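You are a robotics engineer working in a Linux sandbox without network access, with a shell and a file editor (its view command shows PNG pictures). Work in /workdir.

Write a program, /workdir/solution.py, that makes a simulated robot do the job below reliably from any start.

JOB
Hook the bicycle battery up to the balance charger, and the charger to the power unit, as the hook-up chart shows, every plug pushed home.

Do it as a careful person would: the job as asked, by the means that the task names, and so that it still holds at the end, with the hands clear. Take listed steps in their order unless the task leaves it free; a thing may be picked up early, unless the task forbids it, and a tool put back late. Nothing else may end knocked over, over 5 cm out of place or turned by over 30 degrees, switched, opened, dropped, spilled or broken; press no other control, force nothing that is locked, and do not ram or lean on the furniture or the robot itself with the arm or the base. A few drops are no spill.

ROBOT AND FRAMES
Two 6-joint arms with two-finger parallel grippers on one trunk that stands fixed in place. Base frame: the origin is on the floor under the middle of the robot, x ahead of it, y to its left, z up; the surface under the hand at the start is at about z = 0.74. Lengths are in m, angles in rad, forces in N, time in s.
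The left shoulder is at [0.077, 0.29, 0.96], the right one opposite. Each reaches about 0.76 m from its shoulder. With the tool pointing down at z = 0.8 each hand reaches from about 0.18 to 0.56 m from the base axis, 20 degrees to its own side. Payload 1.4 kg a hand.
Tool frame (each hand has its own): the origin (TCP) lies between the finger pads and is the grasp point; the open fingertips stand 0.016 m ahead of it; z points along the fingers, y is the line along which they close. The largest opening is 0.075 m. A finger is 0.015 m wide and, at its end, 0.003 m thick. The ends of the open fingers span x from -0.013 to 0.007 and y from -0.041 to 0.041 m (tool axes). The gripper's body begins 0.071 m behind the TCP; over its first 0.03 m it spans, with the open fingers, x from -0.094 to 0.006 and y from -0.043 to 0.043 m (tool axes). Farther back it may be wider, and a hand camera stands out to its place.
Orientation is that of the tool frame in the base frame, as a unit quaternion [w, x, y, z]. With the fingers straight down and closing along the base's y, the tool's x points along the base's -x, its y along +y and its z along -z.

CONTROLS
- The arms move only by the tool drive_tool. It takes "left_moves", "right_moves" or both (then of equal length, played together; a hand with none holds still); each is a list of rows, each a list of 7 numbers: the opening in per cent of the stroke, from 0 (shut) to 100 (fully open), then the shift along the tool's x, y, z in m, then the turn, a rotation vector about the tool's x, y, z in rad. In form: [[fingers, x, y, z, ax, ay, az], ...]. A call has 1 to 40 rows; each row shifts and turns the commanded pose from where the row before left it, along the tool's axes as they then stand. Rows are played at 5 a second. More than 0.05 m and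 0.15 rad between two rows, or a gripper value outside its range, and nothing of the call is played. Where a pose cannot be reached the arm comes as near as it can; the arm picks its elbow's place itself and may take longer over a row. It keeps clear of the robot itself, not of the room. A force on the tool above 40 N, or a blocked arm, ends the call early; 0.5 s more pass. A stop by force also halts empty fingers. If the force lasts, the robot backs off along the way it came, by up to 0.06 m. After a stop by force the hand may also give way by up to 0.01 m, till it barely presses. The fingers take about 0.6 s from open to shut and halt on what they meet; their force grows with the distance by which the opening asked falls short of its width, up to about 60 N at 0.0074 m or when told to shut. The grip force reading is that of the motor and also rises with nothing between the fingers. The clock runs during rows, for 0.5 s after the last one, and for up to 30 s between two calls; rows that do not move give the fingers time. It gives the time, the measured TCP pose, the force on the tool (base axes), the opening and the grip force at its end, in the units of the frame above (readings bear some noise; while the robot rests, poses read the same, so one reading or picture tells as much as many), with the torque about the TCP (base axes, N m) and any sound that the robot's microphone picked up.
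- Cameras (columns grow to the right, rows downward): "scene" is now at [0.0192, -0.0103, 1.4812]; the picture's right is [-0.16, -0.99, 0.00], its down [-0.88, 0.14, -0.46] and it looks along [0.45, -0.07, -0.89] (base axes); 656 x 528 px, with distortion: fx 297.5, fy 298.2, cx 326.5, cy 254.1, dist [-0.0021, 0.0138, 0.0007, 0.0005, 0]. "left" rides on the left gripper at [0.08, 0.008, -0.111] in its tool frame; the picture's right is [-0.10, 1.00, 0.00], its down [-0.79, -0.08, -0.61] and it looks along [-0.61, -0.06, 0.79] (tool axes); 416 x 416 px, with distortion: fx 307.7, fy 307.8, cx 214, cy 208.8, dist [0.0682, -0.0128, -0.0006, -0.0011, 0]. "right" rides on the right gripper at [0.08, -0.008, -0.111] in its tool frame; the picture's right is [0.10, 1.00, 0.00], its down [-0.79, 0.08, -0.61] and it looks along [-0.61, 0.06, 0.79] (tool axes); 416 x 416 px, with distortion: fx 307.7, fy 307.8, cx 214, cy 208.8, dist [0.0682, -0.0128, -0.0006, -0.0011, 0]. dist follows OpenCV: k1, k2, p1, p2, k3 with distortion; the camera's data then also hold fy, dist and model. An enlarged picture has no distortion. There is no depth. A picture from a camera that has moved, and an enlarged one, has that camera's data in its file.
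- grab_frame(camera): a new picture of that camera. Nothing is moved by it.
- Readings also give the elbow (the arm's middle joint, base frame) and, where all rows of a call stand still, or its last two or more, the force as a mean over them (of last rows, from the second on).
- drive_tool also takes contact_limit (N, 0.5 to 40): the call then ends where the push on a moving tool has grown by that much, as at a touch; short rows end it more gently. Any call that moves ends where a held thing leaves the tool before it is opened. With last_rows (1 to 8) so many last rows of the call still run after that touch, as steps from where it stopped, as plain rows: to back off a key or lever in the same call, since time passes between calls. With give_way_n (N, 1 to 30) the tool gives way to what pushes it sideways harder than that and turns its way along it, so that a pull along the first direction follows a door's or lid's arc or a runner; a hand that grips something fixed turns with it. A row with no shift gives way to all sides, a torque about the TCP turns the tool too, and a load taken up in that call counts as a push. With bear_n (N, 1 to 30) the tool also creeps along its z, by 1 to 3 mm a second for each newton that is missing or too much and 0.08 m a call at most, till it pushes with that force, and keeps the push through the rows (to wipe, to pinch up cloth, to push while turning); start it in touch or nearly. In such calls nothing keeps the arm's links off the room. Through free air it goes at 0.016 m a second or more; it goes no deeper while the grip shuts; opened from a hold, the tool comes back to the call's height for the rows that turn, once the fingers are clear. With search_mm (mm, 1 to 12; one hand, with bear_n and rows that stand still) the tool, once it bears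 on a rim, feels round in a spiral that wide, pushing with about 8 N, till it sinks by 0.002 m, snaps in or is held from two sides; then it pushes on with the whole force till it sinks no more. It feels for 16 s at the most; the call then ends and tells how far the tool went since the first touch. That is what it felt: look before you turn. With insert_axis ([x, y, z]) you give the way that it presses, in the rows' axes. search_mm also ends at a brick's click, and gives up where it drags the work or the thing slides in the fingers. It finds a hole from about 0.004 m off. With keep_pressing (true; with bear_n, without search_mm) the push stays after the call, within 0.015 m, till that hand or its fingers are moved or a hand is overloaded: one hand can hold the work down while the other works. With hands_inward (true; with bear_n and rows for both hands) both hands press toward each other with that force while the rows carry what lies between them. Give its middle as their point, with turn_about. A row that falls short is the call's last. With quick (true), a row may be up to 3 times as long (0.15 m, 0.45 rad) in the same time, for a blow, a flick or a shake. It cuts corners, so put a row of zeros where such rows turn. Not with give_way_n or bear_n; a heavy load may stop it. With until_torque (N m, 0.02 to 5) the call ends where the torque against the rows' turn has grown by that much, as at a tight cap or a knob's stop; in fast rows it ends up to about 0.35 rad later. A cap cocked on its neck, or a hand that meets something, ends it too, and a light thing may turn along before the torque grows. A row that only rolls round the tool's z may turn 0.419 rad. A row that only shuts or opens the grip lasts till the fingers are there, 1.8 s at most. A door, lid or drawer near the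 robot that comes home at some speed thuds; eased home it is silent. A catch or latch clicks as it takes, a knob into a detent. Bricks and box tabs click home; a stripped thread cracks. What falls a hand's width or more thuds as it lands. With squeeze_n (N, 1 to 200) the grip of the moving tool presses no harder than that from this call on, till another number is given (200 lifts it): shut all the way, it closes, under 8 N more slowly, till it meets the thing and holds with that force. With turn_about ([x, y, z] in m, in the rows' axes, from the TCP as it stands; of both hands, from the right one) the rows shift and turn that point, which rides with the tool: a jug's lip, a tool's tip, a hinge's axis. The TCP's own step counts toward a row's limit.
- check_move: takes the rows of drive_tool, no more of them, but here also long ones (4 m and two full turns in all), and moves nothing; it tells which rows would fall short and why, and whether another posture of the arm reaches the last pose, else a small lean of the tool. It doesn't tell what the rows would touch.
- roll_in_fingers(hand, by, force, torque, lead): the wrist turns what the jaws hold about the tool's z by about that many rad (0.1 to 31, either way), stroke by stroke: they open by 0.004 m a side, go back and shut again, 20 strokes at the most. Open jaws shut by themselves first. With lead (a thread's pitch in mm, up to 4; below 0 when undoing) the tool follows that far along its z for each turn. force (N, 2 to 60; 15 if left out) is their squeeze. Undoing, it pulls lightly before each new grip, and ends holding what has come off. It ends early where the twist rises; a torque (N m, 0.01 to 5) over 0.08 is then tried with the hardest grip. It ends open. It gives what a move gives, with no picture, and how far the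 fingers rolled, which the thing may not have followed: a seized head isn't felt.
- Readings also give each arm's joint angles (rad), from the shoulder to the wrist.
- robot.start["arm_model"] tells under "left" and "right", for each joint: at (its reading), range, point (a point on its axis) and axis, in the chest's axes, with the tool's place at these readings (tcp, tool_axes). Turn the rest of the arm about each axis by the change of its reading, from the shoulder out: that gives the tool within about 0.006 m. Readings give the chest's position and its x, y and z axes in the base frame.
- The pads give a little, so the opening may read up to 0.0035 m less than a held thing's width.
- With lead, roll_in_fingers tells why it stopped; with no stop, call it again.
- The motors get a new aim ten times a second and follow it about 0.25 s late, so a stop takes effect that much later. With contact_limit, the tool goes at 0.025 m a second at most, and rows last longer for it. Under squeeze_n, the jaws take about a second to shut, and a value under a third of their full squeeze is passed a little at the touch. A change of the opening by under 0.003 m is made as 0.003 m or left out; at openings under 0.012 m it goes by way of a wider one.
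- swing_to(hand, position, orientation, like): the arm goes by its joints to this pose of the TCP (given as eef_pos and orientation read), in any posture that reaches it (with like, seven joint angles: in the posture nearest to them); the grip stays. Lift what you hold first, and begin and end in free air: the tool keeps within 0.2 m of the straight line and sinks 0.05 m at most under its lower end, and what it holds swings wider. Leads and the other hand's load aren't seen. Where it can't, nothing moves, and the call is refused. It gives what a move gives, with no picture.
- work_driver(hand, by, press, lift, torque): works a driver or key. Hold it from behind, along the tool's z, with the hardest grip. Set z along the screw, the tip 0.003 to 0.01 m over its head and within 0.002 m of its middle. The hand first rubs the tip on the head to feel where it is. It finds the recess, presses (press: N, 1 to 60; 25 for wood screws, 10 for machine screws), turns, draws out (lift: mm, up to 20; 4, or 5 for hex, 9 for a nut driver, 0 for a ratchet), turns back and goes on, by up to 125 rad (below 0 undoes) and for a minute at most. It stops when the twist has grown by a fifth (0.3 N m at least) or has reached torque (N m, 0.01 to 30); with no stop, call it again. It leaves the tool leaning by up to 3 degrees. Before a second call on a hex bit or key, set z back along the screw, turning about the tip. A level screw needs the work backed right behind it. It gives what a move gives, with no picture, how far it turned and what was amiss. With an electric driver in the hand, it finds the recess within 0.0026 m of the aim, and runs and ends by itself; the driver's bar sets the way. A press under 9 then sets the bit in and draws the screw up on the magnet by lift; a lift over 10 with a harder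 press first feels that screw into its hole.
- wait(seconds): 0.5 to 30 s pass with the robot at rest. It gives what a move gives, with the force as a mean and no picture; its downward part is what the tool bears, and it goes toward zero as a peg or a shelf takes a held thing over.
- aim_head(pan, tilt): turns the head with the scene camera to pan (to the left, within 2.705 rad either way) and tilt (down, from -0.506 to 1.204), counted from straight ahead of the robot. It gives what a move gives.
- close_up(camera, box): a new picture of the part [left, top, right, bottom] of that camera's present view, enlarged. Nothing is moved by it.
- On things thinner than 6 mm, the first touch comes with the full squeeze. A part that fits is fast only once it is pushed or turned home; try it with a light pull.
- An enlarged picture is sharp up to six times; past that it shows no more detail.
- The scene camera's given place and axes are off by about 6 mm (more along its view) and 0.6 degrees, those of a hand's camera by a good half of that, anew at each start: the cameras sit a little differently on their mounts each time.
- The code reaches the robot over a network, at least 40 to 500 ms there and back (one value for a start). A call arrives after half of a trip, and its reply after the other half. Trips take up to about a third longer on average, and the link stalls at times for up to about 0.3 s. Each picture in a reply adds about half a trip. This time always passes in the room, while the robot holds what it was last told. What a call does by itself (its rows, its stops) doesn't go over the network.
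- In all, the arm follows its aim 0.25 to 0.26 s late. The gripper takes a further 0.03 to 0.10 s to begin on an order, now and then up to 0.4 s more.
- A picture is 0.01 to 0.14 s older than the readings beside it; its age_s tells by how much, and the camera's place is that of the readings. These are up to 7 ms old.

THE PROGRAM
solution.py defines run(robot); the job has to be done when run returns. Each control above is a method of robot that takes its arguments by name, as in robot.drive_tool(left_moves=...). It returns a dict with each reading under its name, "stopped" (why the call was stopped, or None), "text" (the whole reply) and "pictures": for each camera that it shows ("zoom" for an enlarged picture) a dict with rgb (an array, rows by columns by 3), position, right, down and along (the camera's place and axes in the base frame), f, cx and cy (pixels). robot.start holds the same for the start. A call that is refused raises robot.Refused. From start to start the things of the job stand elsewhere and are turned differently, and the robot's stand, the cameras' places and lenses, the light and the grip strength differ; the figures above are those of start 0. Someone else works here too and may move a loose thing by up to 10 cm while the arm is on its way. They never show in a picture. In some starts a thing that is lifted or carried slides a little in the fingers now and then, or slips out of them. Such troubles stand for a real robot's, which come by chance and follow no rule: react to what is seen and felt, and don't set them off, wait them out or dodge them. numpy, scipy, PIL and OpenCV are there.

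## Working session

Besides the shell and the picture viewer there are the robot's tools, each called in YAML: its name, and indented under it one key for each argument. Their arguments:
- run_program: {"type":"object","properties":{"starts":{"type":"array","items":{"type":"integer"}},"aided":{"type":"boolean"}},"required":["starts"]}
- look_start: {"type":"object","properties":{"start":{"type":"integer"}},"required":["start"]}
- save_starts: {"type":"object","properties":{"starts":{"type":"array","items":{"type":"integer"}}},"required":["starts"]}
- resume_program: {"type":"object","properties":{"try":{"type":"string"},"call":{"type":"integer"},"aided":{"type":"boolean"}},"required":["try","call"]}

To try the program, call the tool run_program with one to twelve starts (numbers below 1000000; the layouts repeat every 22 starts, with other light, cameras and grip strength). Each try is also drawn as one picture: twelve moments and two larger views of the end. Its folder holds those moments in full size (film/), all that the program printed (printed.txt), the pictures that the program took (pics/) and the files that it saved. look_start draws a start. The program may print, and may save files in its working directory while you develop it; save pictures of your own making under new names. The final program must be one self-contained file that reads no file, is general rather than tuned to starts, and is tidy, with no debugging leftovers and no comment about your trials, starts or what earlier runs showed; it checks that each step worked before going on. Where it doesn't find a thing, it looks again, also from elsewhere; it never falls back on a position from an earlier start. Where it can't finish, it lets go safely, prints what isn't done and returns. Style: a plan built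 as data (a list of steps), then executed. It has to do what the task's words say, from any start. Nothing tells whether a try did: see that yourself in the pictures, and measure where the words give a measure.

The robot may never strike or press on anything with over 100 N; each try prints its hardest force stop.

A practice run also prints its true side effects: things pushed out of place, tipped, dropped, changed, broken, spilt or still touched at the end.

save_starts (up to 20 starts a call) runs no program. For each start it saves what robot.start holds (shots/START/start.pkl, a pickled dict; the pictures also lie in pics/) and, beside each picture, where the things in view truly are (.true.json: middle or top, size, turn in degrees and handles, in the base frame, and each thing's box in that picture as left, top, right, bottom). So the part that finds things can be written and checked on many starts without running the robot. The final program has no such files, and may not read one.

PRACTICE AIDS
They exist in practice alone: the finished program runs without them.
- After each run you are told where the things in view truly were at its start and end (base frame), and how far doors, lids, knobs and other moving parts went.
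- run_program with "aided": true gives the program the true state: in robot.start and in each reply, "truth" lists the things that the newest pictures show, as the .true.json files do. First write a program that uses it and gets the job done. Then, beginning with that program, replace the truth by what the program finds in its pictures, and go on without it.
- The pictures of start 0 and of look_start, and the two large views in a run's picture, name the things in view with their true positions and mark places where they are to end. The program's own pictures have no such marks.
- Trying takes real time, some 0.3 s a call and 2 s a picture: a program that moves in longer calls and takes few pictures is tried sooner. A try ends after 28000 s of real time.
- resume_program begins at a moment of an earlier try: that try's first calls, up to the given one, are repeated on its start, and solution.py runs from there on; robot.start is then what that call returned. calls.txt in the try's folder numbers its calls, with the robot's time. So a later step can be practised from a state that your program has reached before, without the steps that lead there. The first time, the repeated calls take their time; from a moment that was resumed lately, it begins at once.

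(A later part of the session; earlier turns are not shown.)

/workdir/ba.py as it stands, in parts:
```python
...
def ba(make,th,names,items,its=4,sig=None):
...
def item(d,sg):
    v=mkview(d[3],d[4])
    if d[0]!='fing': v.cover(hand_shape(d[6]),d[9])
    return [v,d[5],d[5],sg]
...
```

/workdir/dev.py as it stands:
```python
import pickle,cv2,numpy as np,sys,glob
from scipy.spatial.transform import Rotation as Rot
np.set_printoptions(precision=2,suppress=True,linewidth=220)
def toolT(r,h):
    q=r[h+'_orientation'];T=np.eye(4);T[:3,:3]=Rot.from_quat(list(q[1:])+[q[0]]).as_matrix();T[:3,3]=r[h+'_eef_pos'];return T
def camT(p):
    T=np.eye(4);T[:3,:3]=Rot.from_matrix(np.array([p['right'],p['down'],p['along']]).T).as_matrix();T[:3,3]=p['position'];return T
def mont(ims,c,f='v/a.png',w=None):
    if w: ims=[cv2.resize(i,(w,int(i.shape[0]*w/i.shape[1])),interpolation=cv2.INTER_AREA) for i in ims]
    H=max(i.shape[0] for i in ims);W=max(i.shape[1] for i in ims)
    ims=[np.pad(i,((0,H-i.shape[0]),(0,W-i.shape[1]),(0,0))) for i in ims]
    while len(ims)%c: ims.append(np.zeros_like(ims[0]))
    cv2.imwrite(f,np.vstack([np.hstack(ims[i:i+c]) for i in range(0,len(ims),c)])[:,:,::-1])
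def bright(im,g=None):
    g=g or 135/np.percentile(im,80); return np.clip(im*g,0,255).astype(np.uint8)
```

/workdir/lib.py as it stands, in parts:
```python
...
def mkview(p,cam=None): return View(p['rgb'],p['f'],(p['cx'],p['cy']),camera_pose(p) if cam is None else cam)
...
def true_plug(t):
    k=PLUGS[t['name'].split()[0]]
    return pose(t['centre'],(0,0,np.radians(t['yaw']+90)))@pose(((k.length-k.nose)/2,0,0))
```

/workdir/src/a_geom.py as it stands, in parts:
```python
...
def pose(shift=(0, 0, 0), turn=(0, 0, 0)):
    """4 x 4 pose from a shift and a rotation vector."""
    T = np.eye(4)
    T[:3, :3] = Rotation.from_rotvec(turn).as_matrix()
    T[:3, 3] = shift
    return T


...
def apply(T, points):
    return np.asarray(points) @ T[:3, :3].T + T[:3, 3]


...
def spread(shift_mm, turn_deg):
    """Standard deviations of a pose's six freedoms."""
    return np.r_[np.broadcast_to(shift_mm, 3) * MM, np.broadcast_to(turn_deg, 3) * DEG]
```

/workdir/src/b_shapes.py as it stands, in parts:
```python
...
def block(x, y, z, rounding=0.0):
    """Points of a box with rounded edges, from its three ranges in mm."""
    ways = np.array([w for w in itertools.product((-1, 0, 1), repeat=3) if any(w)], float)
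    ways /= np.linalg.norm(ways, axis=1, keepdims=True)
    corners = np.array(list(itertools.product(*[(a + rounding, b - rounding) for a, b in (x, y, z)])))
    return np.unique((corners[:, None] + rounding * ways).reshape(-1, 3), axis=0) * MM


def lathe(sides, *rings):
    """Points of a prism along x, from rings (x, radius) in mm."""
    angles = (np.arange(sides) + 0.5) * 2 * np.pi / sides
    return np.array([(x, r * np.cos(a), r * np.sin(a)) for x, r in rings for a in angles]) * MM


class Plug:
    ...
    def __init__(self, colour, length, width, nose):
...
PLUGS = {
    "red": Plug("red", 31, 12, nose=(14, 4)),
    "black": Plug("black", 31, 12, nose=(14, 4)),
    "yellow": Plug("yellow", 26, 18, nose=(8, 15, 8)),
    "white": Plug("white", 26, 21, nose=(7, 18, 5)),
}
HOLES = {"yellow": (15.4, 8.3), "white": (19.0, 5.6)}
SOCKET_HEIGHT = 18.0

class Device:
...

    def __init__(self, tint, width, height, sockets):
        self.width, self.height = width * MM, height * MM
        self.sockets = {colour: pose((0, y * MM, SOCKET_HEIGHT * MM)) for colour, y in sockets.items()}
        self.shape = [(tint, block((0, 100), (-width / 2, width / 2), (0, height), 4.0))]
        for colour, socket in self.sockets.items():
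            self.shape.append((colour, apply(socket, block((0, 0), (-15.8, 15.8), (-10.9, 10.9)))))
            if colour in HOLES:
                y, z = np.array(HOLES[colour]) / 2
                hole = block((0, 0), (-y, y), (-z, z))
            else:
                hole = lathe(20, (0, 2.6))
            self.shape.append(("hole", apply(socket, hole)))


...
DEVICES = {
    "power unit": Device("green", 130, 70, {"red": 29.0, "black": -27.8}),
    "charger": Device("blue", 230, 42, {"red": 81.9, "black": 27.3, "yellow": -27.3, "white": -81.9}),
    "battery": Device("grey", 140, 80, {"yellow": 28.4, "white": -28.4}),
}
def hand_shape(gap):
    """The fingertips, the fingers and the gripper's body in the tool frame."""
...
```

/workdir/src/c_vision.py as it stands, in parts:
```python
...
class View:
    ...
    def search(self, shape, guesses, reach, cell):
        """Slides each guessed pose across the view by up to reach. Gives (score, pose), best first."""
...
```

View /workdir/v/b.png

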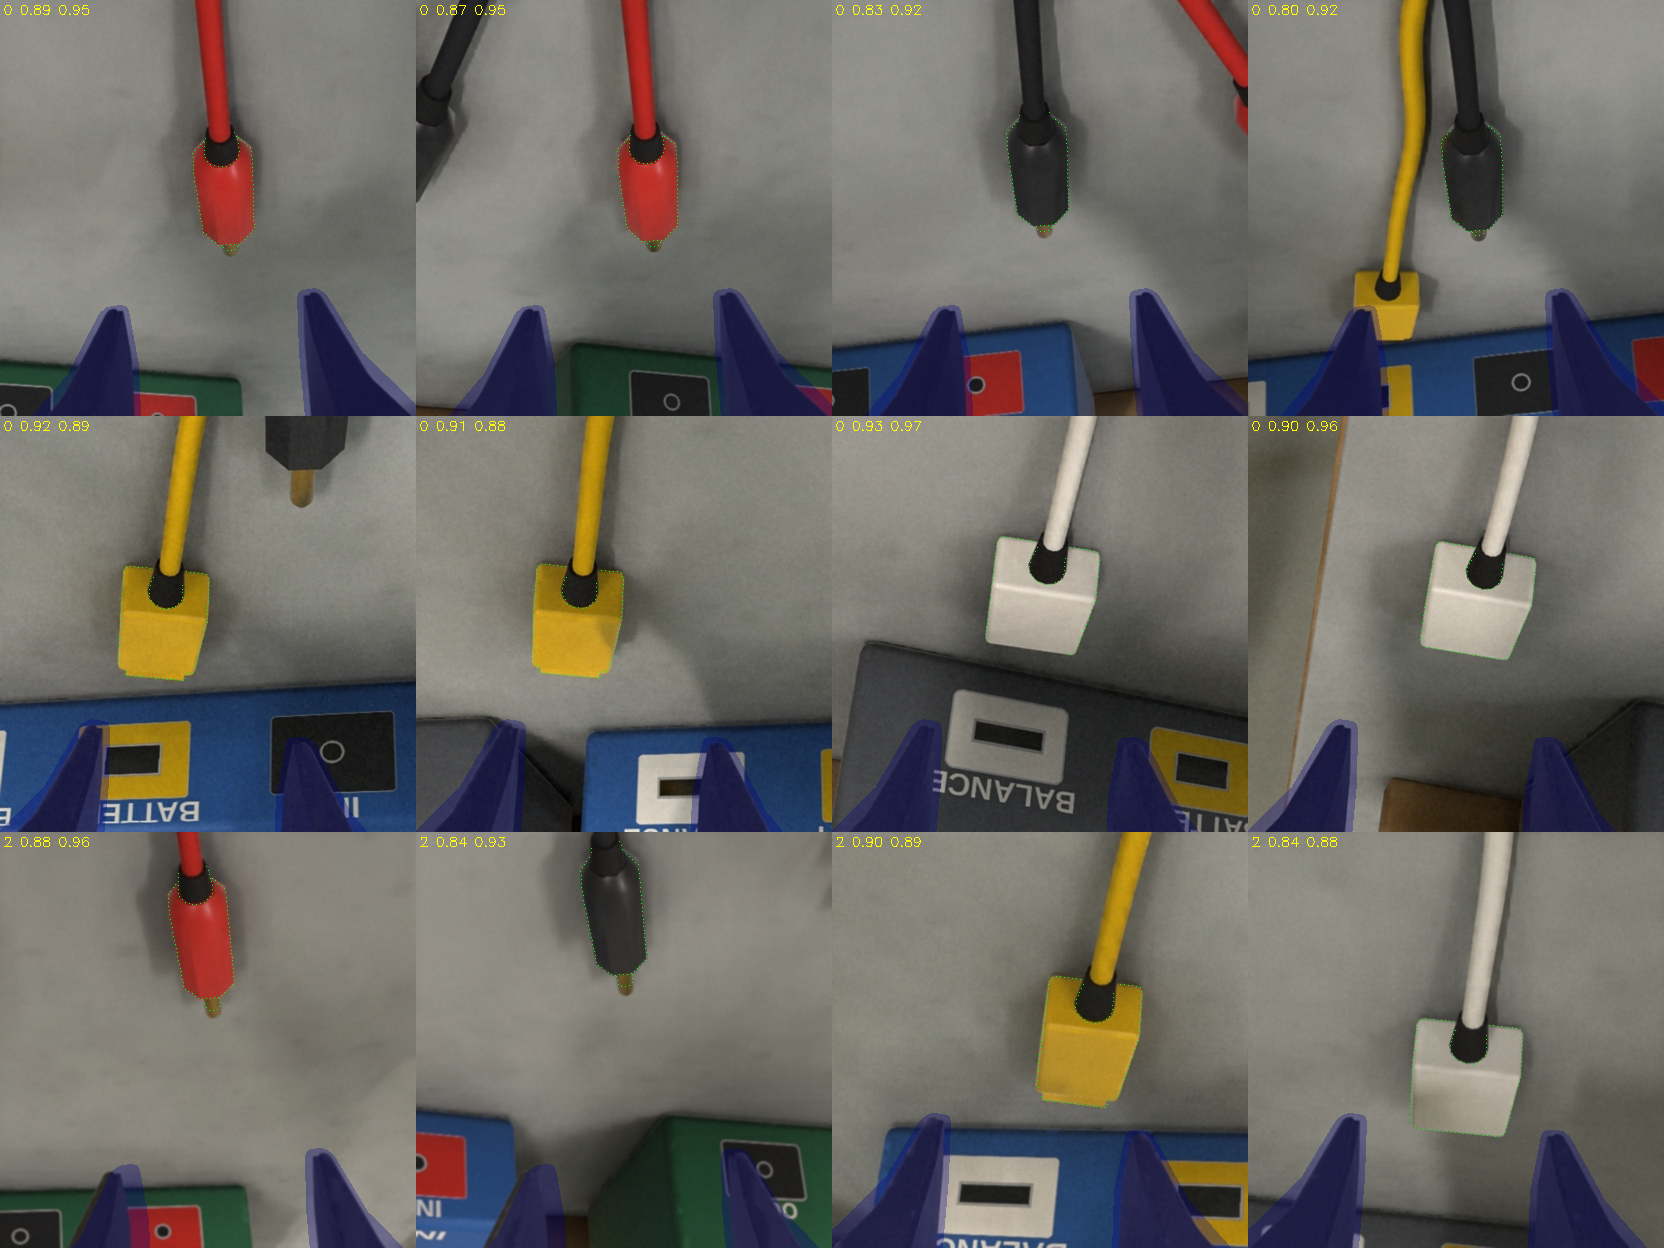

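```bash
cd /workdir; python3 - <<'E'
import re
s=open('src/b_shapes.py').read()
s=s.replace('HOLES = {"yellow": (15.4, 8.3), "white": (19.0, 5.6)}\nSOCKET_HEIGHT = 18.0','HOLES = {"yellow": (15.0, 7.7), "white": (18.7, 5.3)}\nSOCKET_HEIGHT = 20.0')
s=s.replace('def __init__(self, tint, width, height, sockets):','def __init__(self, tint, width, height, rim, sockets):')
s=s.replace('(0, height), 4.0))]','(-0.3, height - 0.3), 4.2))]')
s=s.replace('''            self.shape.append((colour, apply(socket, block((0, 0), (-15.8, 15.8), (-10.9, 10.9)))))''','''            y, z = np.array([16.0, 10.95]) - {"white": 0.05, "black": rim + 0.45}.get(colour, rim)
            self.shape.append((colour, apply(socket, block((0, 0), (-y, y), (-z, z)))))''')
s=s.replace('lathe(20, (0, 2.6))','lathe(20, (0, 2.0))')
s=s.replace('70, {"red": 29.0, "black": -27.8}','70, 0.45, {"red": 28, "black": -28}').replace('42, {"red": 81.9, "black": 27.3, "yellow": -27.3, "white": -81.9}','42, 0.1, {"red": 81, "black": 27, "yellow": -27, "white": -81}').replace('80, {"yellow": 28.4, "white": -28.4}','80, 0.5, {"yellow": 28, "white": -28}')
open('src/b_shapes.py','w').write(s)
E
python3 t1.py > t1.out; cat > ba2.py <<'E'
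from ba import *
DS=[d for d in pickle.load(open('ds1.pkl','rb'))]
print([(d[0],d[1],d[2],round(d[7],2)) for d in DS if d[7]<.7 and d[0]!='fing'])
DS=[d for d in DS if d[7]>.7]
L=pickle.load(open('runs/006_start0/log.pkl','rb'));P=[e for e in L if e[0]=='pic' and e[5]=='plugz']
tr=[t for t in L[0][1]['truth'] if t.get('centre',[0])[0] in (.402,.406,.434,.447)]
ims=[]
for i,e in enumerate(P):
    t=tr[i//3];v=mkview(e[2]);sh=PLUGS[t['name'].split()[0]].shape;T0=true_plug(t)
    G=[pose(v.camera[:3,2]*d)@T0@pose(turn=(0,0,a*DEG)) for d in np.arange(-.02,.021,.005) for a in range(-12,13,3)]
    sc,T=v.search(sh,G,.03,4)[0];q,T=v.fit(sh,T,T0,spread(15,4),(10,8,6,4,3,2,2))
    if q>.5: DS+=[('plug',0,e[1],e[2],v.camera,T,.045,q,t,toolT(e[3],e[1]))]*2
def make(R,L,tl,tr,nl,nr,nt,r1,r2,rl):
    return [("brass", lathe(16, (0, nr), (nl - nt, nr), (nl, 1))),(col, lathe(8, (0, R), (tl - L, R), (-L, tr))),("black", lathe(12, (-L, r1), (-L - rl, r2))),(None, lathe(8, (-L - rl, 2.8), (-L - 14, 3.2)))]
for col in('red','black'):
    ba(make,[6.5,31,4,4.5,14,2,1.5,3.6,2.7,7],'R L tl tr nl nr nt r1 r2 rl',[item(d,spread(15,4)) for d in DS if d[0]=='plug' and d[8]['name'].startswith(col)],6,[.001]+[1]*9)
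def make(W,Hh,L,rd,nl,nw,nh,r1,r2,rl):
    return [(col, block((0,nl),(-nw/2,nw/2),(-nh/2,nh/2))),(col, block((-L,0),(-W/2,W/2),(-Hh/2,Hh/2),rd)),("black", lathe(12, (-L, r1), (-L - rl, r2))),(None, lathe(8, (-L - rl, 2.8), (-L - 14, 3.2)))]
for col,a in(('yellow',[18,12,26,1.2,8,15,8]),('white',[21,12,26,1.2,7,18,5])):
    ba(make,a+[3.6,2.7,7],'W H L rd nl nw nh r1 r2 rl',[item(d,spread(15,4)) for d in DS if d[0]=='plug' and d[8]['name'].startswith(col)],6,[1,1,.001]+[1]*7)
def make(a,b,c,d,e,f,g,h):
    tip=[(6,0,16),(a,0,16),(6,b,c),(6,d,e),(6,f,-5),(6,0,-5),(g,h,-5)];fi=np.array(tip)*MM+(0,.0749/2,0)
    return [('black',fi),('black',fi*(1,-1,1))]+hand_shape(.0749)[2:]
ba(make,[-6,2.2,16.2,3.1,14.7,6.7,-23.5,0],'a b c d e f g h',[item(d,spread(5,.3)) for d in DS if d[0]=='fing' and d[6]>.07 and d[7]>.75],4)
E
python3 ba2.py; grep true-read t1.out | head -40
```

```text
[('plug', 1, 'left', np.float64(0.69)), ('plug', 1, 'left', np.float64(0.6)), ('dev', 1, 'left', np.float64(0.66)), ('plug', 3, 'right', 0.0), ('plug', 3, 'right', 0.0), ('plug', 3, 'right', 0.0), ('plug', 3, 'right', 0.0), ('plug', 4, 'right', np.float64(0.68))]
28 q 0.94 min 0.83 res 0.12 R=6.50 L=29.87 tl=3.16 tr=4.16 nl=14.38 nr=1.93 nt=1.72 r1=3.58 r2=2.69 rl=6.94
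26 q 0.91 min 0.87 res 0.11 R=6.50 L=30.06 tl=3.95 tr=4.16 nl=16.14 nr=1.93 nt=2.50 r1=3.57 r2=2.77 rl=7.01
25 q 1.00 min 0.98 res 0.11 W=17.82 H=11.59 L=26.00 rd=1.20 nl=7.29 nw=14.01 nh=6.58 r1=3.75 r2=2.94 rl=7.47
26 q 0.99 min 0.92 res 0.09 W=21.06 H=11.77 L=26.00 rd=1.34 nl=6.02 nw=17.07 nh=3.77 r1=3.78 r2=3.06 rl=6.70
19 q 0.88 min 0.75 res 0.14 a=-5.01 b=2.51 c=17.11 d=3.18 e=15.73 f=6.87 g=-23.82 h=0.27
0 left green 0.73 1.00 true-read [-3.42 -1.33  5.89] [ 0.95 -2.61  1.03]
0 left green 0.69 1.00 true-read [-2.55  0.22  6.08] [ 0.68 -2.65  0.69]
0 left blue  0.64 1.00 true-read [-2.76 -2.91  5.16] [ 0.2  -2.78  0.73]
0 left blue  0.73 1.00 true-read [-2.24 -2.35  4.48] [ 0.06 -2.86  0.75]
0 right blue  0.80 1.00 true-read [-4.53  4.85  6.29] [-0.16 -2.88  2.71]
0 right blue  0.64 1.00 true-read [-4.43  5.2   7.45] [-0.54 -3.07  2.84]
0 right grey  0.67 0.93 true-read [-3.47  3.53  7.44] [-1.05 -3.77  2.42]
0 right grey  0.71 0.90 true-read [-3.8   1.29  7.12] [-1.8  -5.12  2.13]
1 left green 0.61 0.98 true-read [ -2.39   4.1  -12.32] [ 2.93  5.95 -4.21]
1 left green 0.57 1.00 true-read [ -0.85  10.61 -12.83] [ 3.63  5.73 -4.3 ]
1 left blue  0.47 0.66 true-read [ -0.77  18.75 -24.84] [ 5.62 -3.3  -3.07]
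1 left blue  0.51 1.00 true-read [  6.55  21.55 -13.48] [ 6.26  5.16 -4.12]
1 right blue  0.72 1.00 true-read [  2.29 -14.06 -12.23] [-2.39  4.01  0.95]
1 right blue  0.54 0.82 true-read [ -2.88 -10.11 -16.26] [-1.72 -2.54  0.63]
1 right grey  0.65 0.83 true-read [ -6.09  -6.18 -15.26] [-0.18 -0.75  2.24]
1 right grey  0.65 0.88 true-read [ -1.11  -3.16 -10.76] [0.48 1.58 1.88]
3 left green 0.76 1.00 true-read [-3.34  0.2   5.02] [ 2.23 -1.73 -3.81]
3 left green 0.77 0.99 true-read [-3.13  0.91  4.99] [ 2.1  -1.66 -3.69]
3 left blue  0.67 1.00 true-read [-3.83 -0.23  3.13] [ 1.79 -1.16 -3.16]
3 left blue  0.77 1.00 true-read [-2.72 -0.25  3.07] [ 1.65 -1.34 -3.33]
3 right grey  0.40 0.81 true-read [-0.89  1.69 -0.79] [-0.68 -1.49  1.68]
3 right grey  0.48 0.90 true-read [0.29 3.64 0.03] [-1.63 -1.35  0.39]
3 right blue  0.58 1.00 true-read [-1.08 -1.76 -4.32] [-1.03 -1.12  2.16]
3 right blue  0.65 1.00 true-read [-2.52  0.5  -2.12] [-0.95 -1.24  2.21]
4 left blue  0.58 0.99 true-read [-1.68  3.98 -2.33] [0.04 0.46 1.83]
4 left blue  0.67 1.00 true-read [ 0.37  6.83 -2.91] [0.06 0.3  1.76]
4 left green 0.68 0.97 true-read [-3.04 -0.01 -0.67] [-1.02  0.86  1.85]
4 left green 0.67 0.99 true-read [-2.58  2.11 -1.07] [-0.54  0.5   2.24]
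4 right grey  0.68 0.89 true-read [ -6.25  -2.26 -13.27] [-3.6  -2.83  3.53]
4 right grey  0.68 0.95 true-read [-1.34  1.21 -5.86] [-1.72  3.25  3.7 ]
4 right blue  0.69 1.00 true-read [ 1.84 -8.59 -6.02] [-4.11  2.11  3.32]
4 right blue  0.52 1.00 true-read [ 0.11 -6.23 -5.4 ] [-3.87  2.83  3.17]
5 left green 0.72 0.96 true-read [-3.52 -0.57  3.2 ] [-1.39 -0.19 -0.02]
5 left green 0.67 0.98 true-read [-3.14  2.52  2.05] [-1.45 -0.36 -0.05]
5 left blue  0.59 0.99 true-read [-3.21  3.51  0.66] [-1.21  0.08  0.55]
5 left blue  0.66 1.00 true-read [-1.59  5.19 -0.13] [-1.17 -0.04  0.24]
5 right grey  0.73 0.94 true-read [-1.52  0.59  4.02] [-1.02 -1.97 -0.53]
5 right grey  0.71 0.90 true-read [-2.7   2.02  2.7 ] [-0.96 -3.48 -0.23]
5 right blue  0.78 1.00 true-read [-1.93  2.33  1.79] [-0.78 -2.12  0.18]
5 right blue  0.61 1.00 true-read [-2.95  3.77  3.25] [-0.88 -1.88  0.27]
```

```bash
cd /workdir && ls && cat src/a_geom.py src/b_shapes.py
```

```text
ba.py
ba2.py
cam.py
dev.py
ds1.pkl
exp_head.py
kin.py
lay.py
lib.py
mont.py
pics
runs
shots
solution.py
src
start0
t1.out
t1.py
v
"""Hooks the battery up to the balance charger, and the charger to the power unit."""
import itertools

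import cv2
import numpy as np
from scipy.spatial.transform import Rotation

MM = 0.001
DEG = np.pi / 180


# ---------------------------------------------------------------- poses

def pose(shift=(0, 0, 0), turn=(0, 0, 0)):
    """4 x 4 pose from a shift and a rotation vector."""
    T = np.eye(4)
    T[:3, :3] = Rotation.from_rotvec(turn).as_matrix()
    T[:3, 3] = shift
    return T


def inverse(T):
    return np.linalg.inv(T)


def apply(T, points):
    return np.asarray(points) @ T[:3, :3].T + T[:3, 3]


def turn_of(T):
    return Rotation.from_matrix(T[:3, :3]).as_rotvec()


def offset(A, B):
    """Shift and turn that lead from pose A to pose B, in A's axes."""
    D = inverse(A) @ B
    return np.r_[D[:3, 3], turn_of(D)]


def yaw_of(T):
    return np.arctan2(T[1, 0], T[0, 0])


def spread(shift_mm, turn_deg):
    """Standard deviations of a pose's six freedoms."""
    return np.r_[np.broadcast_to(shift_mm, 3) * MM, np.broadcast_to(turn_deg, 3) * DEG]


# ---------------------------------------------------------------- shapes
# A shape is a list of convex parts (tint, points). A later part hides the outline of an
# earlier one, and parts of one tint merge. A tint weighs red, green and blue so that the
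# sum is higher inside the part than around it.

TINTS = {
    "red": (1.0, -0.5, -0.5),
    "yellow": (0.5, 0.5, -1.0),
    "brass": (0.1, 1.2, -1.3),
    "white": (0.5, 0.5, 0.5),
    "black": (-0.33, -0.33, -0.33),
    "green": (-1.5, 2.0, -0.5),
    "blue": (-1.2, 0.0, 1.2),
    "grey": (-1.4, -0.4, 1.0),
}


def block(x, y, z, rounding=0.0):
    """Points of a box with rounded edges, from its three ranges in mm."""
    ways = np.array([w for w in itertools.product((-1, 0, 1), repeat=3) if any(w)], float)
    ways /= np.linalg.norm(ways, axis=1, keepdims=True)
    corners = np.array(list(itertools.product(*[(a + rounding, b - rounding) for a, b in (x, y, z)])))
    return np.unique((corners[:, None] + rounding * ways).reshape(-1, 3), axis=0) * MM


def lathe(sides, *rings):
    """Points of a prism along x, from rings (x, radius) in mm."""
    angles = (np.arange(sides) + 0.5) * 2 * np.pi / sides
    return np.array([(x, r * np.cos(a), r * np.sin(a)) for x, r in rings for a in angles]) * MM


class Plug:
    """A kind of plug. Its frame sits on the body's front face, x along the pin, z up."""

    def __init__(self, colour, length, width, nose):
        self.colour = colour
        self.length, self.width, self.nose = length * MM, width * MM, nose[0] * MM
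        self.round = len(nose) == 2
        if self.round:
            self.shape = [("brass", lathe(16, (0, nose[1] / 2), (nose[0] - 1.5, nose[1] / 2), (nose[0], 1))),
                          (colour, lathe(8, (0, 6.5), (4 - length, 6.5), (-length, 4.5)))]
        else:
            y, z = nose[1] / 2, nose[2] / 2
            self.shape = [(colour, block((0, nose[0]), (-y, y), (-z, z))),
                          (colour, block((-length, 0), (-width / 2, width / 2), (-6, 6), 1.2))]
        self.shape += [("black", lathe(12, (-length, 3.6), (-length - 7, 2.7))),
                       (None, lathe(8, (-length - 7, 2.8), (-length - 14, 3.2)))]


PLUGS = {
    "red": Plug("red", 31, 12, nose=(14, 4)),
    "black": Plug("black", 31, 12, nose=(14, 4)),
    "yellow": Plug("yellow", 26, 18, nose=(8, 15, 8)),
    "white": Plug("white", 26, 21, nose=(7, 18, 5)),
}
HOLES = {"yellow": (15.0, 7.7), "white": (18.7, 5.3)}
SOCKET_HEIGHT = 20.0


class Device:
    """A box with sockets. Its frame is on the bench under the middle of its front, x inward."""

    def __init__(self, tint, width, height, rim, sockets):
        self.width, self.height = width * MM, height * MM
        self.sockets = {colour: pose((0, y * MM, SOCKET_HEIGHT * MM)) for colour, y in sockets.items()}
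        self.shape = [(tint, block((0, 100), (-width / 2, width / 2), (-0.3, height - 0.3), 4.2))]
        for colour, socket in self.sockets.items():
            y, z = np.array([16.0, 10.95]) - {"white": 0.05, "black": rim + 0.45}.get(colour, rim)
            self.shape.append((colour, apply(socket, block((0, 0), (-y, y), (-z, z)))))
            if colour in HOLES:
                y, z = np.array(HOLES[colour]) / 2
                hole = block((0, 0), (-y, y), (-z, z))
            else:
                hole = lathe(20, (0, 2.0))
            self.shape.append(("hole", apply(socket, hole)))


TINTS["hole"] = TINTS["black"]
DEVICES = {
    "power unit": Device("green", 130, 70, 0.45, {"red": 28, "black": -28}),
    "charger": Device("blue", 230, 42, 0.1, {"red": 81, "black": 27, "yellow": -27, "white": -81}),
    "battery": Device("grey", 140, 80, 0.5, {"yellow": 28, "white": -28}),
}


def hand_shape(gap):
    """The fingertips, the fingers and the gripper's body in the tool frame."""
    tip = [(6, 0, 16), (-6, 0, 16), (6, 2.2, 16.2), (6, 3.1, 14.7), (6, 6.7, -5), (6, 0, -5), (-23.5, 0, -5)]
    root = [(6, 6.7, -5), (6, 0, -5), (-23.5, 0, -5), (-50, -0.5, -38), (7, 25, -54), (7, 28, -71),
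            (7, 0, -71), (-90, 0, -71)]
    parts = []
    for tint, points in (("black", tip), (None, root)):
        finger = np.array(points) * MM + (0, gap / 2, 0)
        parts += [(tint, finger), (tint, finger * (1, -1, 1))]
    return parts + [(None, block((-94, 7), (-55, 55), (-110, -62)))]
```

```bash
cd /workdir && cat src/c_vision.py && cat lib.py && cat kin.py && cat exp_head.py
```

```text
# ---------------------------------------------------------------- vision

def camera_pose(picture):
    axes = np.column_stack([picture["right"], picture["down"], picture["along"]])
    return pose(picture["position"], Rotation.from_matrix(axes).as_rotvec())


class View:
    """A picture without distortion, its camera's pose, and the pixels known to be covered."""

    def __init__(self, rgb, focal, centre, camera):
        self.rgb = cv2.GaussianBlur(rgb.astype(np.float32), (0, 0), 0.7)
        self.focal, self.centre, self.camera = focal, np.array(centre, float), camera
        self.covered = np.zeros(rgb.shape[:2], np.uint8)
        self.maps = {}

    def project(self, points):
        local = apply(inverse(self.camera), points)
        return self.centre + self.focal * local[..., :2] / np.maximum(local[..., 2:], 0.01)

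    def cover(self, shape, T, margin=1.0 * MM):
        """Marks the pixels that this shape takes up."""
        for _, points in shape:
            points = apply(T, points)
            hull = cv2.convexHull(self.project(points).round().astype(np.int32))
            width = 2 * margin * self.focal / np.linalg.norm(points.mean(0) - self.camera[:3, 3])
            cv2.fillConvexPoly(self.covered, hull, 1)
            cv2.polylines(self.covered, [hull], True, 1, int(width) + 1)

    def shows(self, pixels):
        u, v = pixels.round().astype(int).T
        rows, columns = self.covered.shape
        inside = (u > 2) & (v > 2) & (u < columns - 3) & (v < rows - 3)
        return inside & (self.covered[v.clip(0, rows - 1), u.clip(0, columns - 1)] == 0)

    def outline(self, shape, T, spacing):
        """Samples along the shape's outline: points in its frame, pixels, outward normals, tints."""
        hulls = []
        for _, points in shape:
            pixels = self.project(apply(T, points))
            order = cv2.convexHull(pixels.astype(np.float32), returnPoints=False)[:, 0]
            sides = np.roll(pixels[order], -1, 0) - pixels[order]
            lengths = np.linalg.norm(sides, axis=1) + 1e-9
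            hulls.append((points[order], pixels[order], sides[:, ::-1] * (1, -1) / lengths[:, None], lengths))
        samples = []
        for i, (tint, _) in enumerate(shape):
            if tint is None:
                continue
            corners, _, normals, lengths = hulls[i]
            ends = np.cumsum(lengths)
            count = int(np.clip(ends[-1] / spacing, 8, 160))
            way = (np.arange(count) + 0.5) * ends[-1] / count
            side = np.searchsorted(ends, way)
            rest = ((ends[side] - way) / lengths[side])[:, None]
            points = rest * corners[side] + (1 - rest) * np.roll(corners, -1, 0)[side]
            pixels = self.project(apply(T, points))
            free = np.ones(count, bool)
            for j, (other, _) in enumerate(shape):
                if j > i or (j < i and other == tint):
                    free &= ((pixels[:, None] - hulls[j][1]) * hulls[j][2]).sum(2).max(1) > 1.0
            samples.append((points[free], pixels[free], normals[side][free], np.full(free.sum(), tint, object)))
        return [np.concatenate(column) for column in zip(*samples)]

    def edge_maps(self, tint, cell):
        """For 16 directions, how clearly an edge of this tint passes near each cell of the picture."""
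        if (tint, cell) not in self.maps:
            small = cv2.resize(self.rgb, None, fx=1 / cell, fy=1 / cell, interpolation=cv2.INTER_AREA)
            value = small @ np.float32(TINTS[tint])
            light = cv2.blur(small.mean(2), (3, 3)) + 10
            slope = [cv2.Sobel(value, -1, *d, scale=-0.25) / light for d in ((1, 0), (0, 1))]
            size = np.hypot(*slope) + 1e-6
            covered = cv2.resize(self.covered, small.shape[1::-1], interpolation=cv2.INTER_NEAREST) > 0
            maps = []
            for angle in np.arange(16) * np.pi / 8:
                agreement = np.maximum(slope[0] * np.cos(angle) + slope[1] * np.sin(angle), 0) / size
                clear = (size ** 2 / (size ** 2 + 0.18 ** 2) * agreement ** 4).astype(np.float32)
                clear[covered] = 0.25
                maps.append(0.7 * cv2.dilate(clear, np.ones((3, 3))) + 0.3 * clear)
            self.maps[tint, cell] = maps
        return self.maps[tint, cell]

    def search(self, shape, guesses, reach, cell):
        """Slides each guessed pose across the view by up to reach. Gives (score, pose), best first."""
        found = []
        for T in guesses:
            metres = cell * apply(inverse(self.camera), T[:3, 3])[2] / self.focal
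            r = int(np.clip(reach / metres, 1, 90))
            _, pixels, normals, tints = self.outline(shape, T, 2 * cell)
            directions = np.round(np.arctan2(normals[:, 1], normals[:, 0]) * 8 / np.pi).astype(int) % 16
            score = np.zeros((2 * r + 1, 2 * r + 1), np.float32)
            for (u, v), direction, tint in zip((pixels // cell).astype(int) - r, directions, tints):
                part = self.edge_maps(tint, cell)[direction][max(v, 0):max(v + 2 * r + 1, 0),
                                                             max(u, 0):max(u + 2 * r + 1, 0)]
                score[max(-v, 0):, max(-u, 0):][:part.shape[0], :part.shape[1]] += part - 0.25
            v, u = np.unravel_index(score.argmax(), score.shape)
            shift = self.camera[:3, :2] @ (u - r, v - r) * metres
            found.append((score[v, u] / len(pixels) + 0.25, pose(shift) @ T))
        return sorted(found, key=lambda item: -item[0])

    def edges_near(self, pixels, normals, tints, window):
        """Distance along each normal to the likeliest edge of its tint, and that edge's clearness."""
        steps = np.arange(-int(2 * window) - 3, int(2 * window) + 4)
        along = normals[:, ::-1] * (1, -1)
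        colours = 0
        for aside in (-1.5, 0, 1.5):
            grid = ((pixels + aside * along)[:, None] + steps[:, None] * normals[:, None]).astype(np.float32)
            colours = colours + cv2.remap(self.rgb, grid, None, cv2.INTER_LINEAR,
                                          borderMode=cv2.BORDER_REPLICATE) / 3
        value = (colours * np.array([TINTS[t] for t in tints])[:, None]).sum(2)
        drop = value[:, :-2] - value[:, 2:]
        before, here, after = drop[:, :-2], drop[:, 1:-1], drop[:, 2:]
        contrast = np.maximum(here, 0) / (colours.mean(2)[:, 2:-2] + 10)
        clear = contrast ** 2 / (contrast ** 2 + 0.15 ** 2) * (here >= before) * (here > after)
        best = np.arange(len(pixels)), (clear * np.exp(-0.5 * (steps[2:-2] / window) ** 2)).argmax(1)
        bend = np.minimum(before[best] - 2 * here[best] + after[best], -1e-6)
        return steps[2:-2][best[1]] + np.clip(0.5 * (before[best] - after[best]) / bend, -0.5, 0.5), clear[best]

    def fit(self, shape, T, prior, sigma, windows=(6, 4, 3, 2, 1.5, 1.5)):
        """Lays the outline on the picture's edges. Gives the share of it that fits, and the pose."""
        share = 0.0
        for window in windows:
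            samples = self.outline(shape, T, 3)
            points, pixels, normals, tints = [column[self.shows(samples[1])] for column in samples]
            if len(points) < 12:
                return 0.0, T
            distance, clear = self.edges_near(pixels, normals, tints, window)
            edges = pixels + distance[:, None] * normals

            def misses(trial):
                return ((self.project(apply(trial, points)) - edges) * normals).sum(1)

            slopes = np.column_stack([(misses(T @ pose(d[:3], d[3:])) - misses(T)) / 1e-5
                                      for d in np.eye(6) * 1e-5])
            for _ in range(4):
                miss = misses(T)
                weighted = slopes.T * (clear ** 2 / (1 + (miss / (0.6 * window)) ** 2) ** 2)
                step = -np.linalg.solve(weighted @ slopes + np.diag(sigma ** -2.0),
                                        weighted @ miss - offset(T, prior) / sigma ** 2)
                T = T @ pose(step[:3], step[3:])
            share = np.mean((abs(misses(T)) < 1.3) & (clear > 0.25))
        return share, T
import glob
for _f in sorted(glob.glob('/workdir/src/*.py')): exec(compile(open(_f).read(),_f,'exec'))
from dev import *
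def overlay(v,items,scale=1,txt=''):
    im=bright(v.rgb); im[v.covered>0]=(im[v.covered>0]*.7+(0,0,40)).astype(np.uint8)
    im=cv2.resize(im,None,fx=scale,fy=scale,interpolation=cv2.INTER_CUBIC)
    for shape,T,col in items:
        _,px,n,t=v.outline(shape,T,4)
        for p in px[v.shows(px)]:
            u,w=((p+.5)*scale-.5).round().astype(int); im[w,u]=col
            if scale>1: im[w:w+2,u:u+2]=col
    cv2.putText(im,txt,(3,14),0,.45,(255,255,0),1)
    return im
def mkview(p,cam=None): return View(p['rgb'],p['f'],(p['cx'],p['cy']),camera_pose(p) if cam is None else cam)
MOUNT={'left':np.array([[-0.0972, -0.7867, -0.6097, 0.0803], [0.9953, -0.0769, -0.0595, 0.0078], [-0.0001, -0.6125, 0.7904, -0.1107], [0.0, 0.0, 0.0, 1.0]]),'right':np.array([[0.0974, -0.7867, -0.6096, 0.0803], [0.9952, 0.0772, 0.0594, -0.0078], [0.0003, -0.6125, 0.7905, -0.1103], [0.0, 0.0, 0.0, 1.0]])}
for _m in MOUNT.values(): _m[:3,:3]=Rot.from_matrix(_m[:3,:3]).as_matrix()
DN={'green power unit':'power unit','blue balance charger':'charger','grey bicycle battery':'battery'}
def true_dev(t): return pose((*t['centre'][:2],.74),(0,0,np.radians(t['yaw']+90)))@pose((-.05,0,0))
def true_plug(t):
    k=PLUGS[t['name'].split()[0]]
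    return pose(t['centre'],(0,0,np.radians(t['yaw']+90)))@pose(((k.length-k.nose)/2,0,0))
import numpy as np
from scipy.spatial.transform import Rotation as Rot
def rv(v): return Rot.from_rotvec(v).as_matrix()
DOWN=np.diag([-1.,1,-1])
def tool_R(yaw,tilt): return rv([0,0,yaw])@rv([0,-tilt,0])@DOWN
class Kin:
    def __init__(s,m,chest=(0,0,.96)):
        s.at=np.array(m['at']);s.rng=np.array(m['range']);s.pt=np.array(m['point'])+chest;s.ax=np.array(m['axis']);s.tcp=np.array(m['tcp'])+chest;s.R=np.array(m['tool_axes']).T
    def fk(s,q):
        R=np.eye(3);t=np.zeros(3);A=[];P=[]
        for i in range(7):
            a=R@s.ax[i];p=R@s.pt[i]+t;A.append(a);P.append(p)
            Q=rv(a*(q[i]-s.at[i]));R=Q@R;t=Q@(t-p)+p
        p=R@s.tcp+t
        A=np.array(A);P=np.array(P)
        return p,R@s.R,np.vstack([np.cross(A,p-P).T,A.T]),P
    def ik(s,p,R,q=None):
        q=s.at.copy() if q is None else np.array(q,float)
        for i in range(80):
            a,B,J,_=s.fk(q);e=np.r_[p-a,.3*Rot.from_matrix(R@B.T).as_rotvec()];J=J*np.array([1,1,1,.3,.3,.3])[:,None]
            if np.linalg.norm(e)<1e-5:break
            d=J.T@np.linalg.solve(J@J.T+1e-4*np.eye(6),e);d*=min(1,.3/max(abs(d).max(),1e-9));q=np.clip(q+d,*s.rng.T)
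        return q,np.linalg.norm(e)
if __name__=='__main__':
    import pickle
    np.set_printoptions(precision=3,suppress=True,linewidth=200)
    d=pickle.load(open('shots/0/start.pkl','rb'))
    k=Kin(d['arm_model']['left'])
    print(k.fk([-0.661, 0.072, 0.0, 1.761, 1.3, 1.583, -0.656])[:2])
    for tilt in (0,15,25,35):
        print('tilt',tilt)
        for y in np.arange(-.2,.45,.05):
            print('%5.2f'%y,' '.join(('%4.2f'%q[3] if e<1e-3 else '  - ') for q,e in [k.ik(np.array([x,y,.755]),tool_R(0,np.radians(tilt))) for x in np.arange(.26,.62,.03)]))
import numpy as np, pickle
from scipy.spatial.transform import Rotation as Rot
np.set_printoptions(precision=2,suppress=True,linewidth=200)
def rv(v): return Rot.from_rotvec(v).as_matrix()
DOWN=np.diag([-1.,1,-1])
def tool_R(yaw,tilt): return rv([0,0,np.radians(yaw)])@rv([0,-np.radians(tilt),0])@DOWN
def pose(r,h):
    q=r[h+'_orientation']
    return np.array(r[h+'_eef_pos']),Rot.from_quat(list(q[1:])+[q[0]]).as_matrix()
def rows(p0,R0,p1,R1,n,g=100):
    v=Rot.from_matrix(R0.T@R1).as_rotvec()/n
    out=[];R=R0
    for i in range(n):
        out.append([g]+list(R.T@(p1-p0)/n)+list(v)); R=R@rv(v)
    return [[float(v) for v in r] for r in out]
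class Kin:
    def __init__(s,m,chest=(0,0,.96)):
        s.at=np.array(m['at']);s.rng=np.array(m['range']);s.pt=np.array(m['point'])+chest;s.ax=np.array(m['axis']);s.tcp=np.array(m['tcp'])+chest;s.R=np.array(m['tool_axes']).T
    def fk(s,q):
        R=np.eye(3);t=np.zeros(3);A=[];P=[]
        for i in range(7):
            a=R@s.ax[i];p=R@s.pt[i]+t;A.append(a);P.append(p)
            Q=rv(a*(q[i]-s.at[i]));R=Q@R;t=Q@(t-p)+p
        p=R@s.tcp+t
        A=np.array(A);P=np.array(P)
        return p,R@s.R,np.vstack([np.cross(A,p-P).T,A.T]),P
    def ik(s,p,R,q=None):
        q=s.at.copy() if q is None else np.array(q,float)
        for i in range(80):
            a,B,J,_=s.fk(q);e=np.r_[p-a,.3*Rot.from_matrix(R@B.T).as_rotvec()];J=J*np.array([1,1,1,.3,.3,.3])[:,None]
            if np.linalg.norm(e)<1e-5:break
            d=J.T@np.linalg.solve(J@J.T+1e-4*np.eye(6),e);d*=min(1,.3/max(abs(d).max(),1e-9));q=np.clip(q+d,*s.rng.T)
        return q,np.linalg.norm(e)
class X:
    def __init__(s,robot):
        s.robot=robot;s.r=robot.start;s.cmd={h:pose(s.r,h) for h in ('left','right')};s.log=[]
        s.kin={h:Kin(robot.start['arm_model'][h]) for h in s.cmd}
        s.log.append(('start',{k:v for k,v in s.r.items() if k!='pictures'}))
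    def go(s,h,p,R,n=10,g=100,tag='',**k):
        p=np.array(p,float)
        r=s.robot.drive_tool(**{h+'_moves':rows(*s.cmd[h],p,R,n,g)},**k); s.cmd[h]=(p,R); s.r=r
        s.log.append(('go',h,p,R,r,tag))
        if r['stopped']: print(r['stopped'])
    def pic(s,c,box=None,tag=''):
        r=s.robot.grab_frame(camera=c) if box is None else s.robot.close_up(camera=c,box=[int(b) for b in box])
        p=list(r['pictures'].values())[0]
        s.log.append(('pic',c,p,s.r,r.get('truth'),tag)); return p
    def save(s): pickle.dump(s.log,open('log.pkl','wb'))
```

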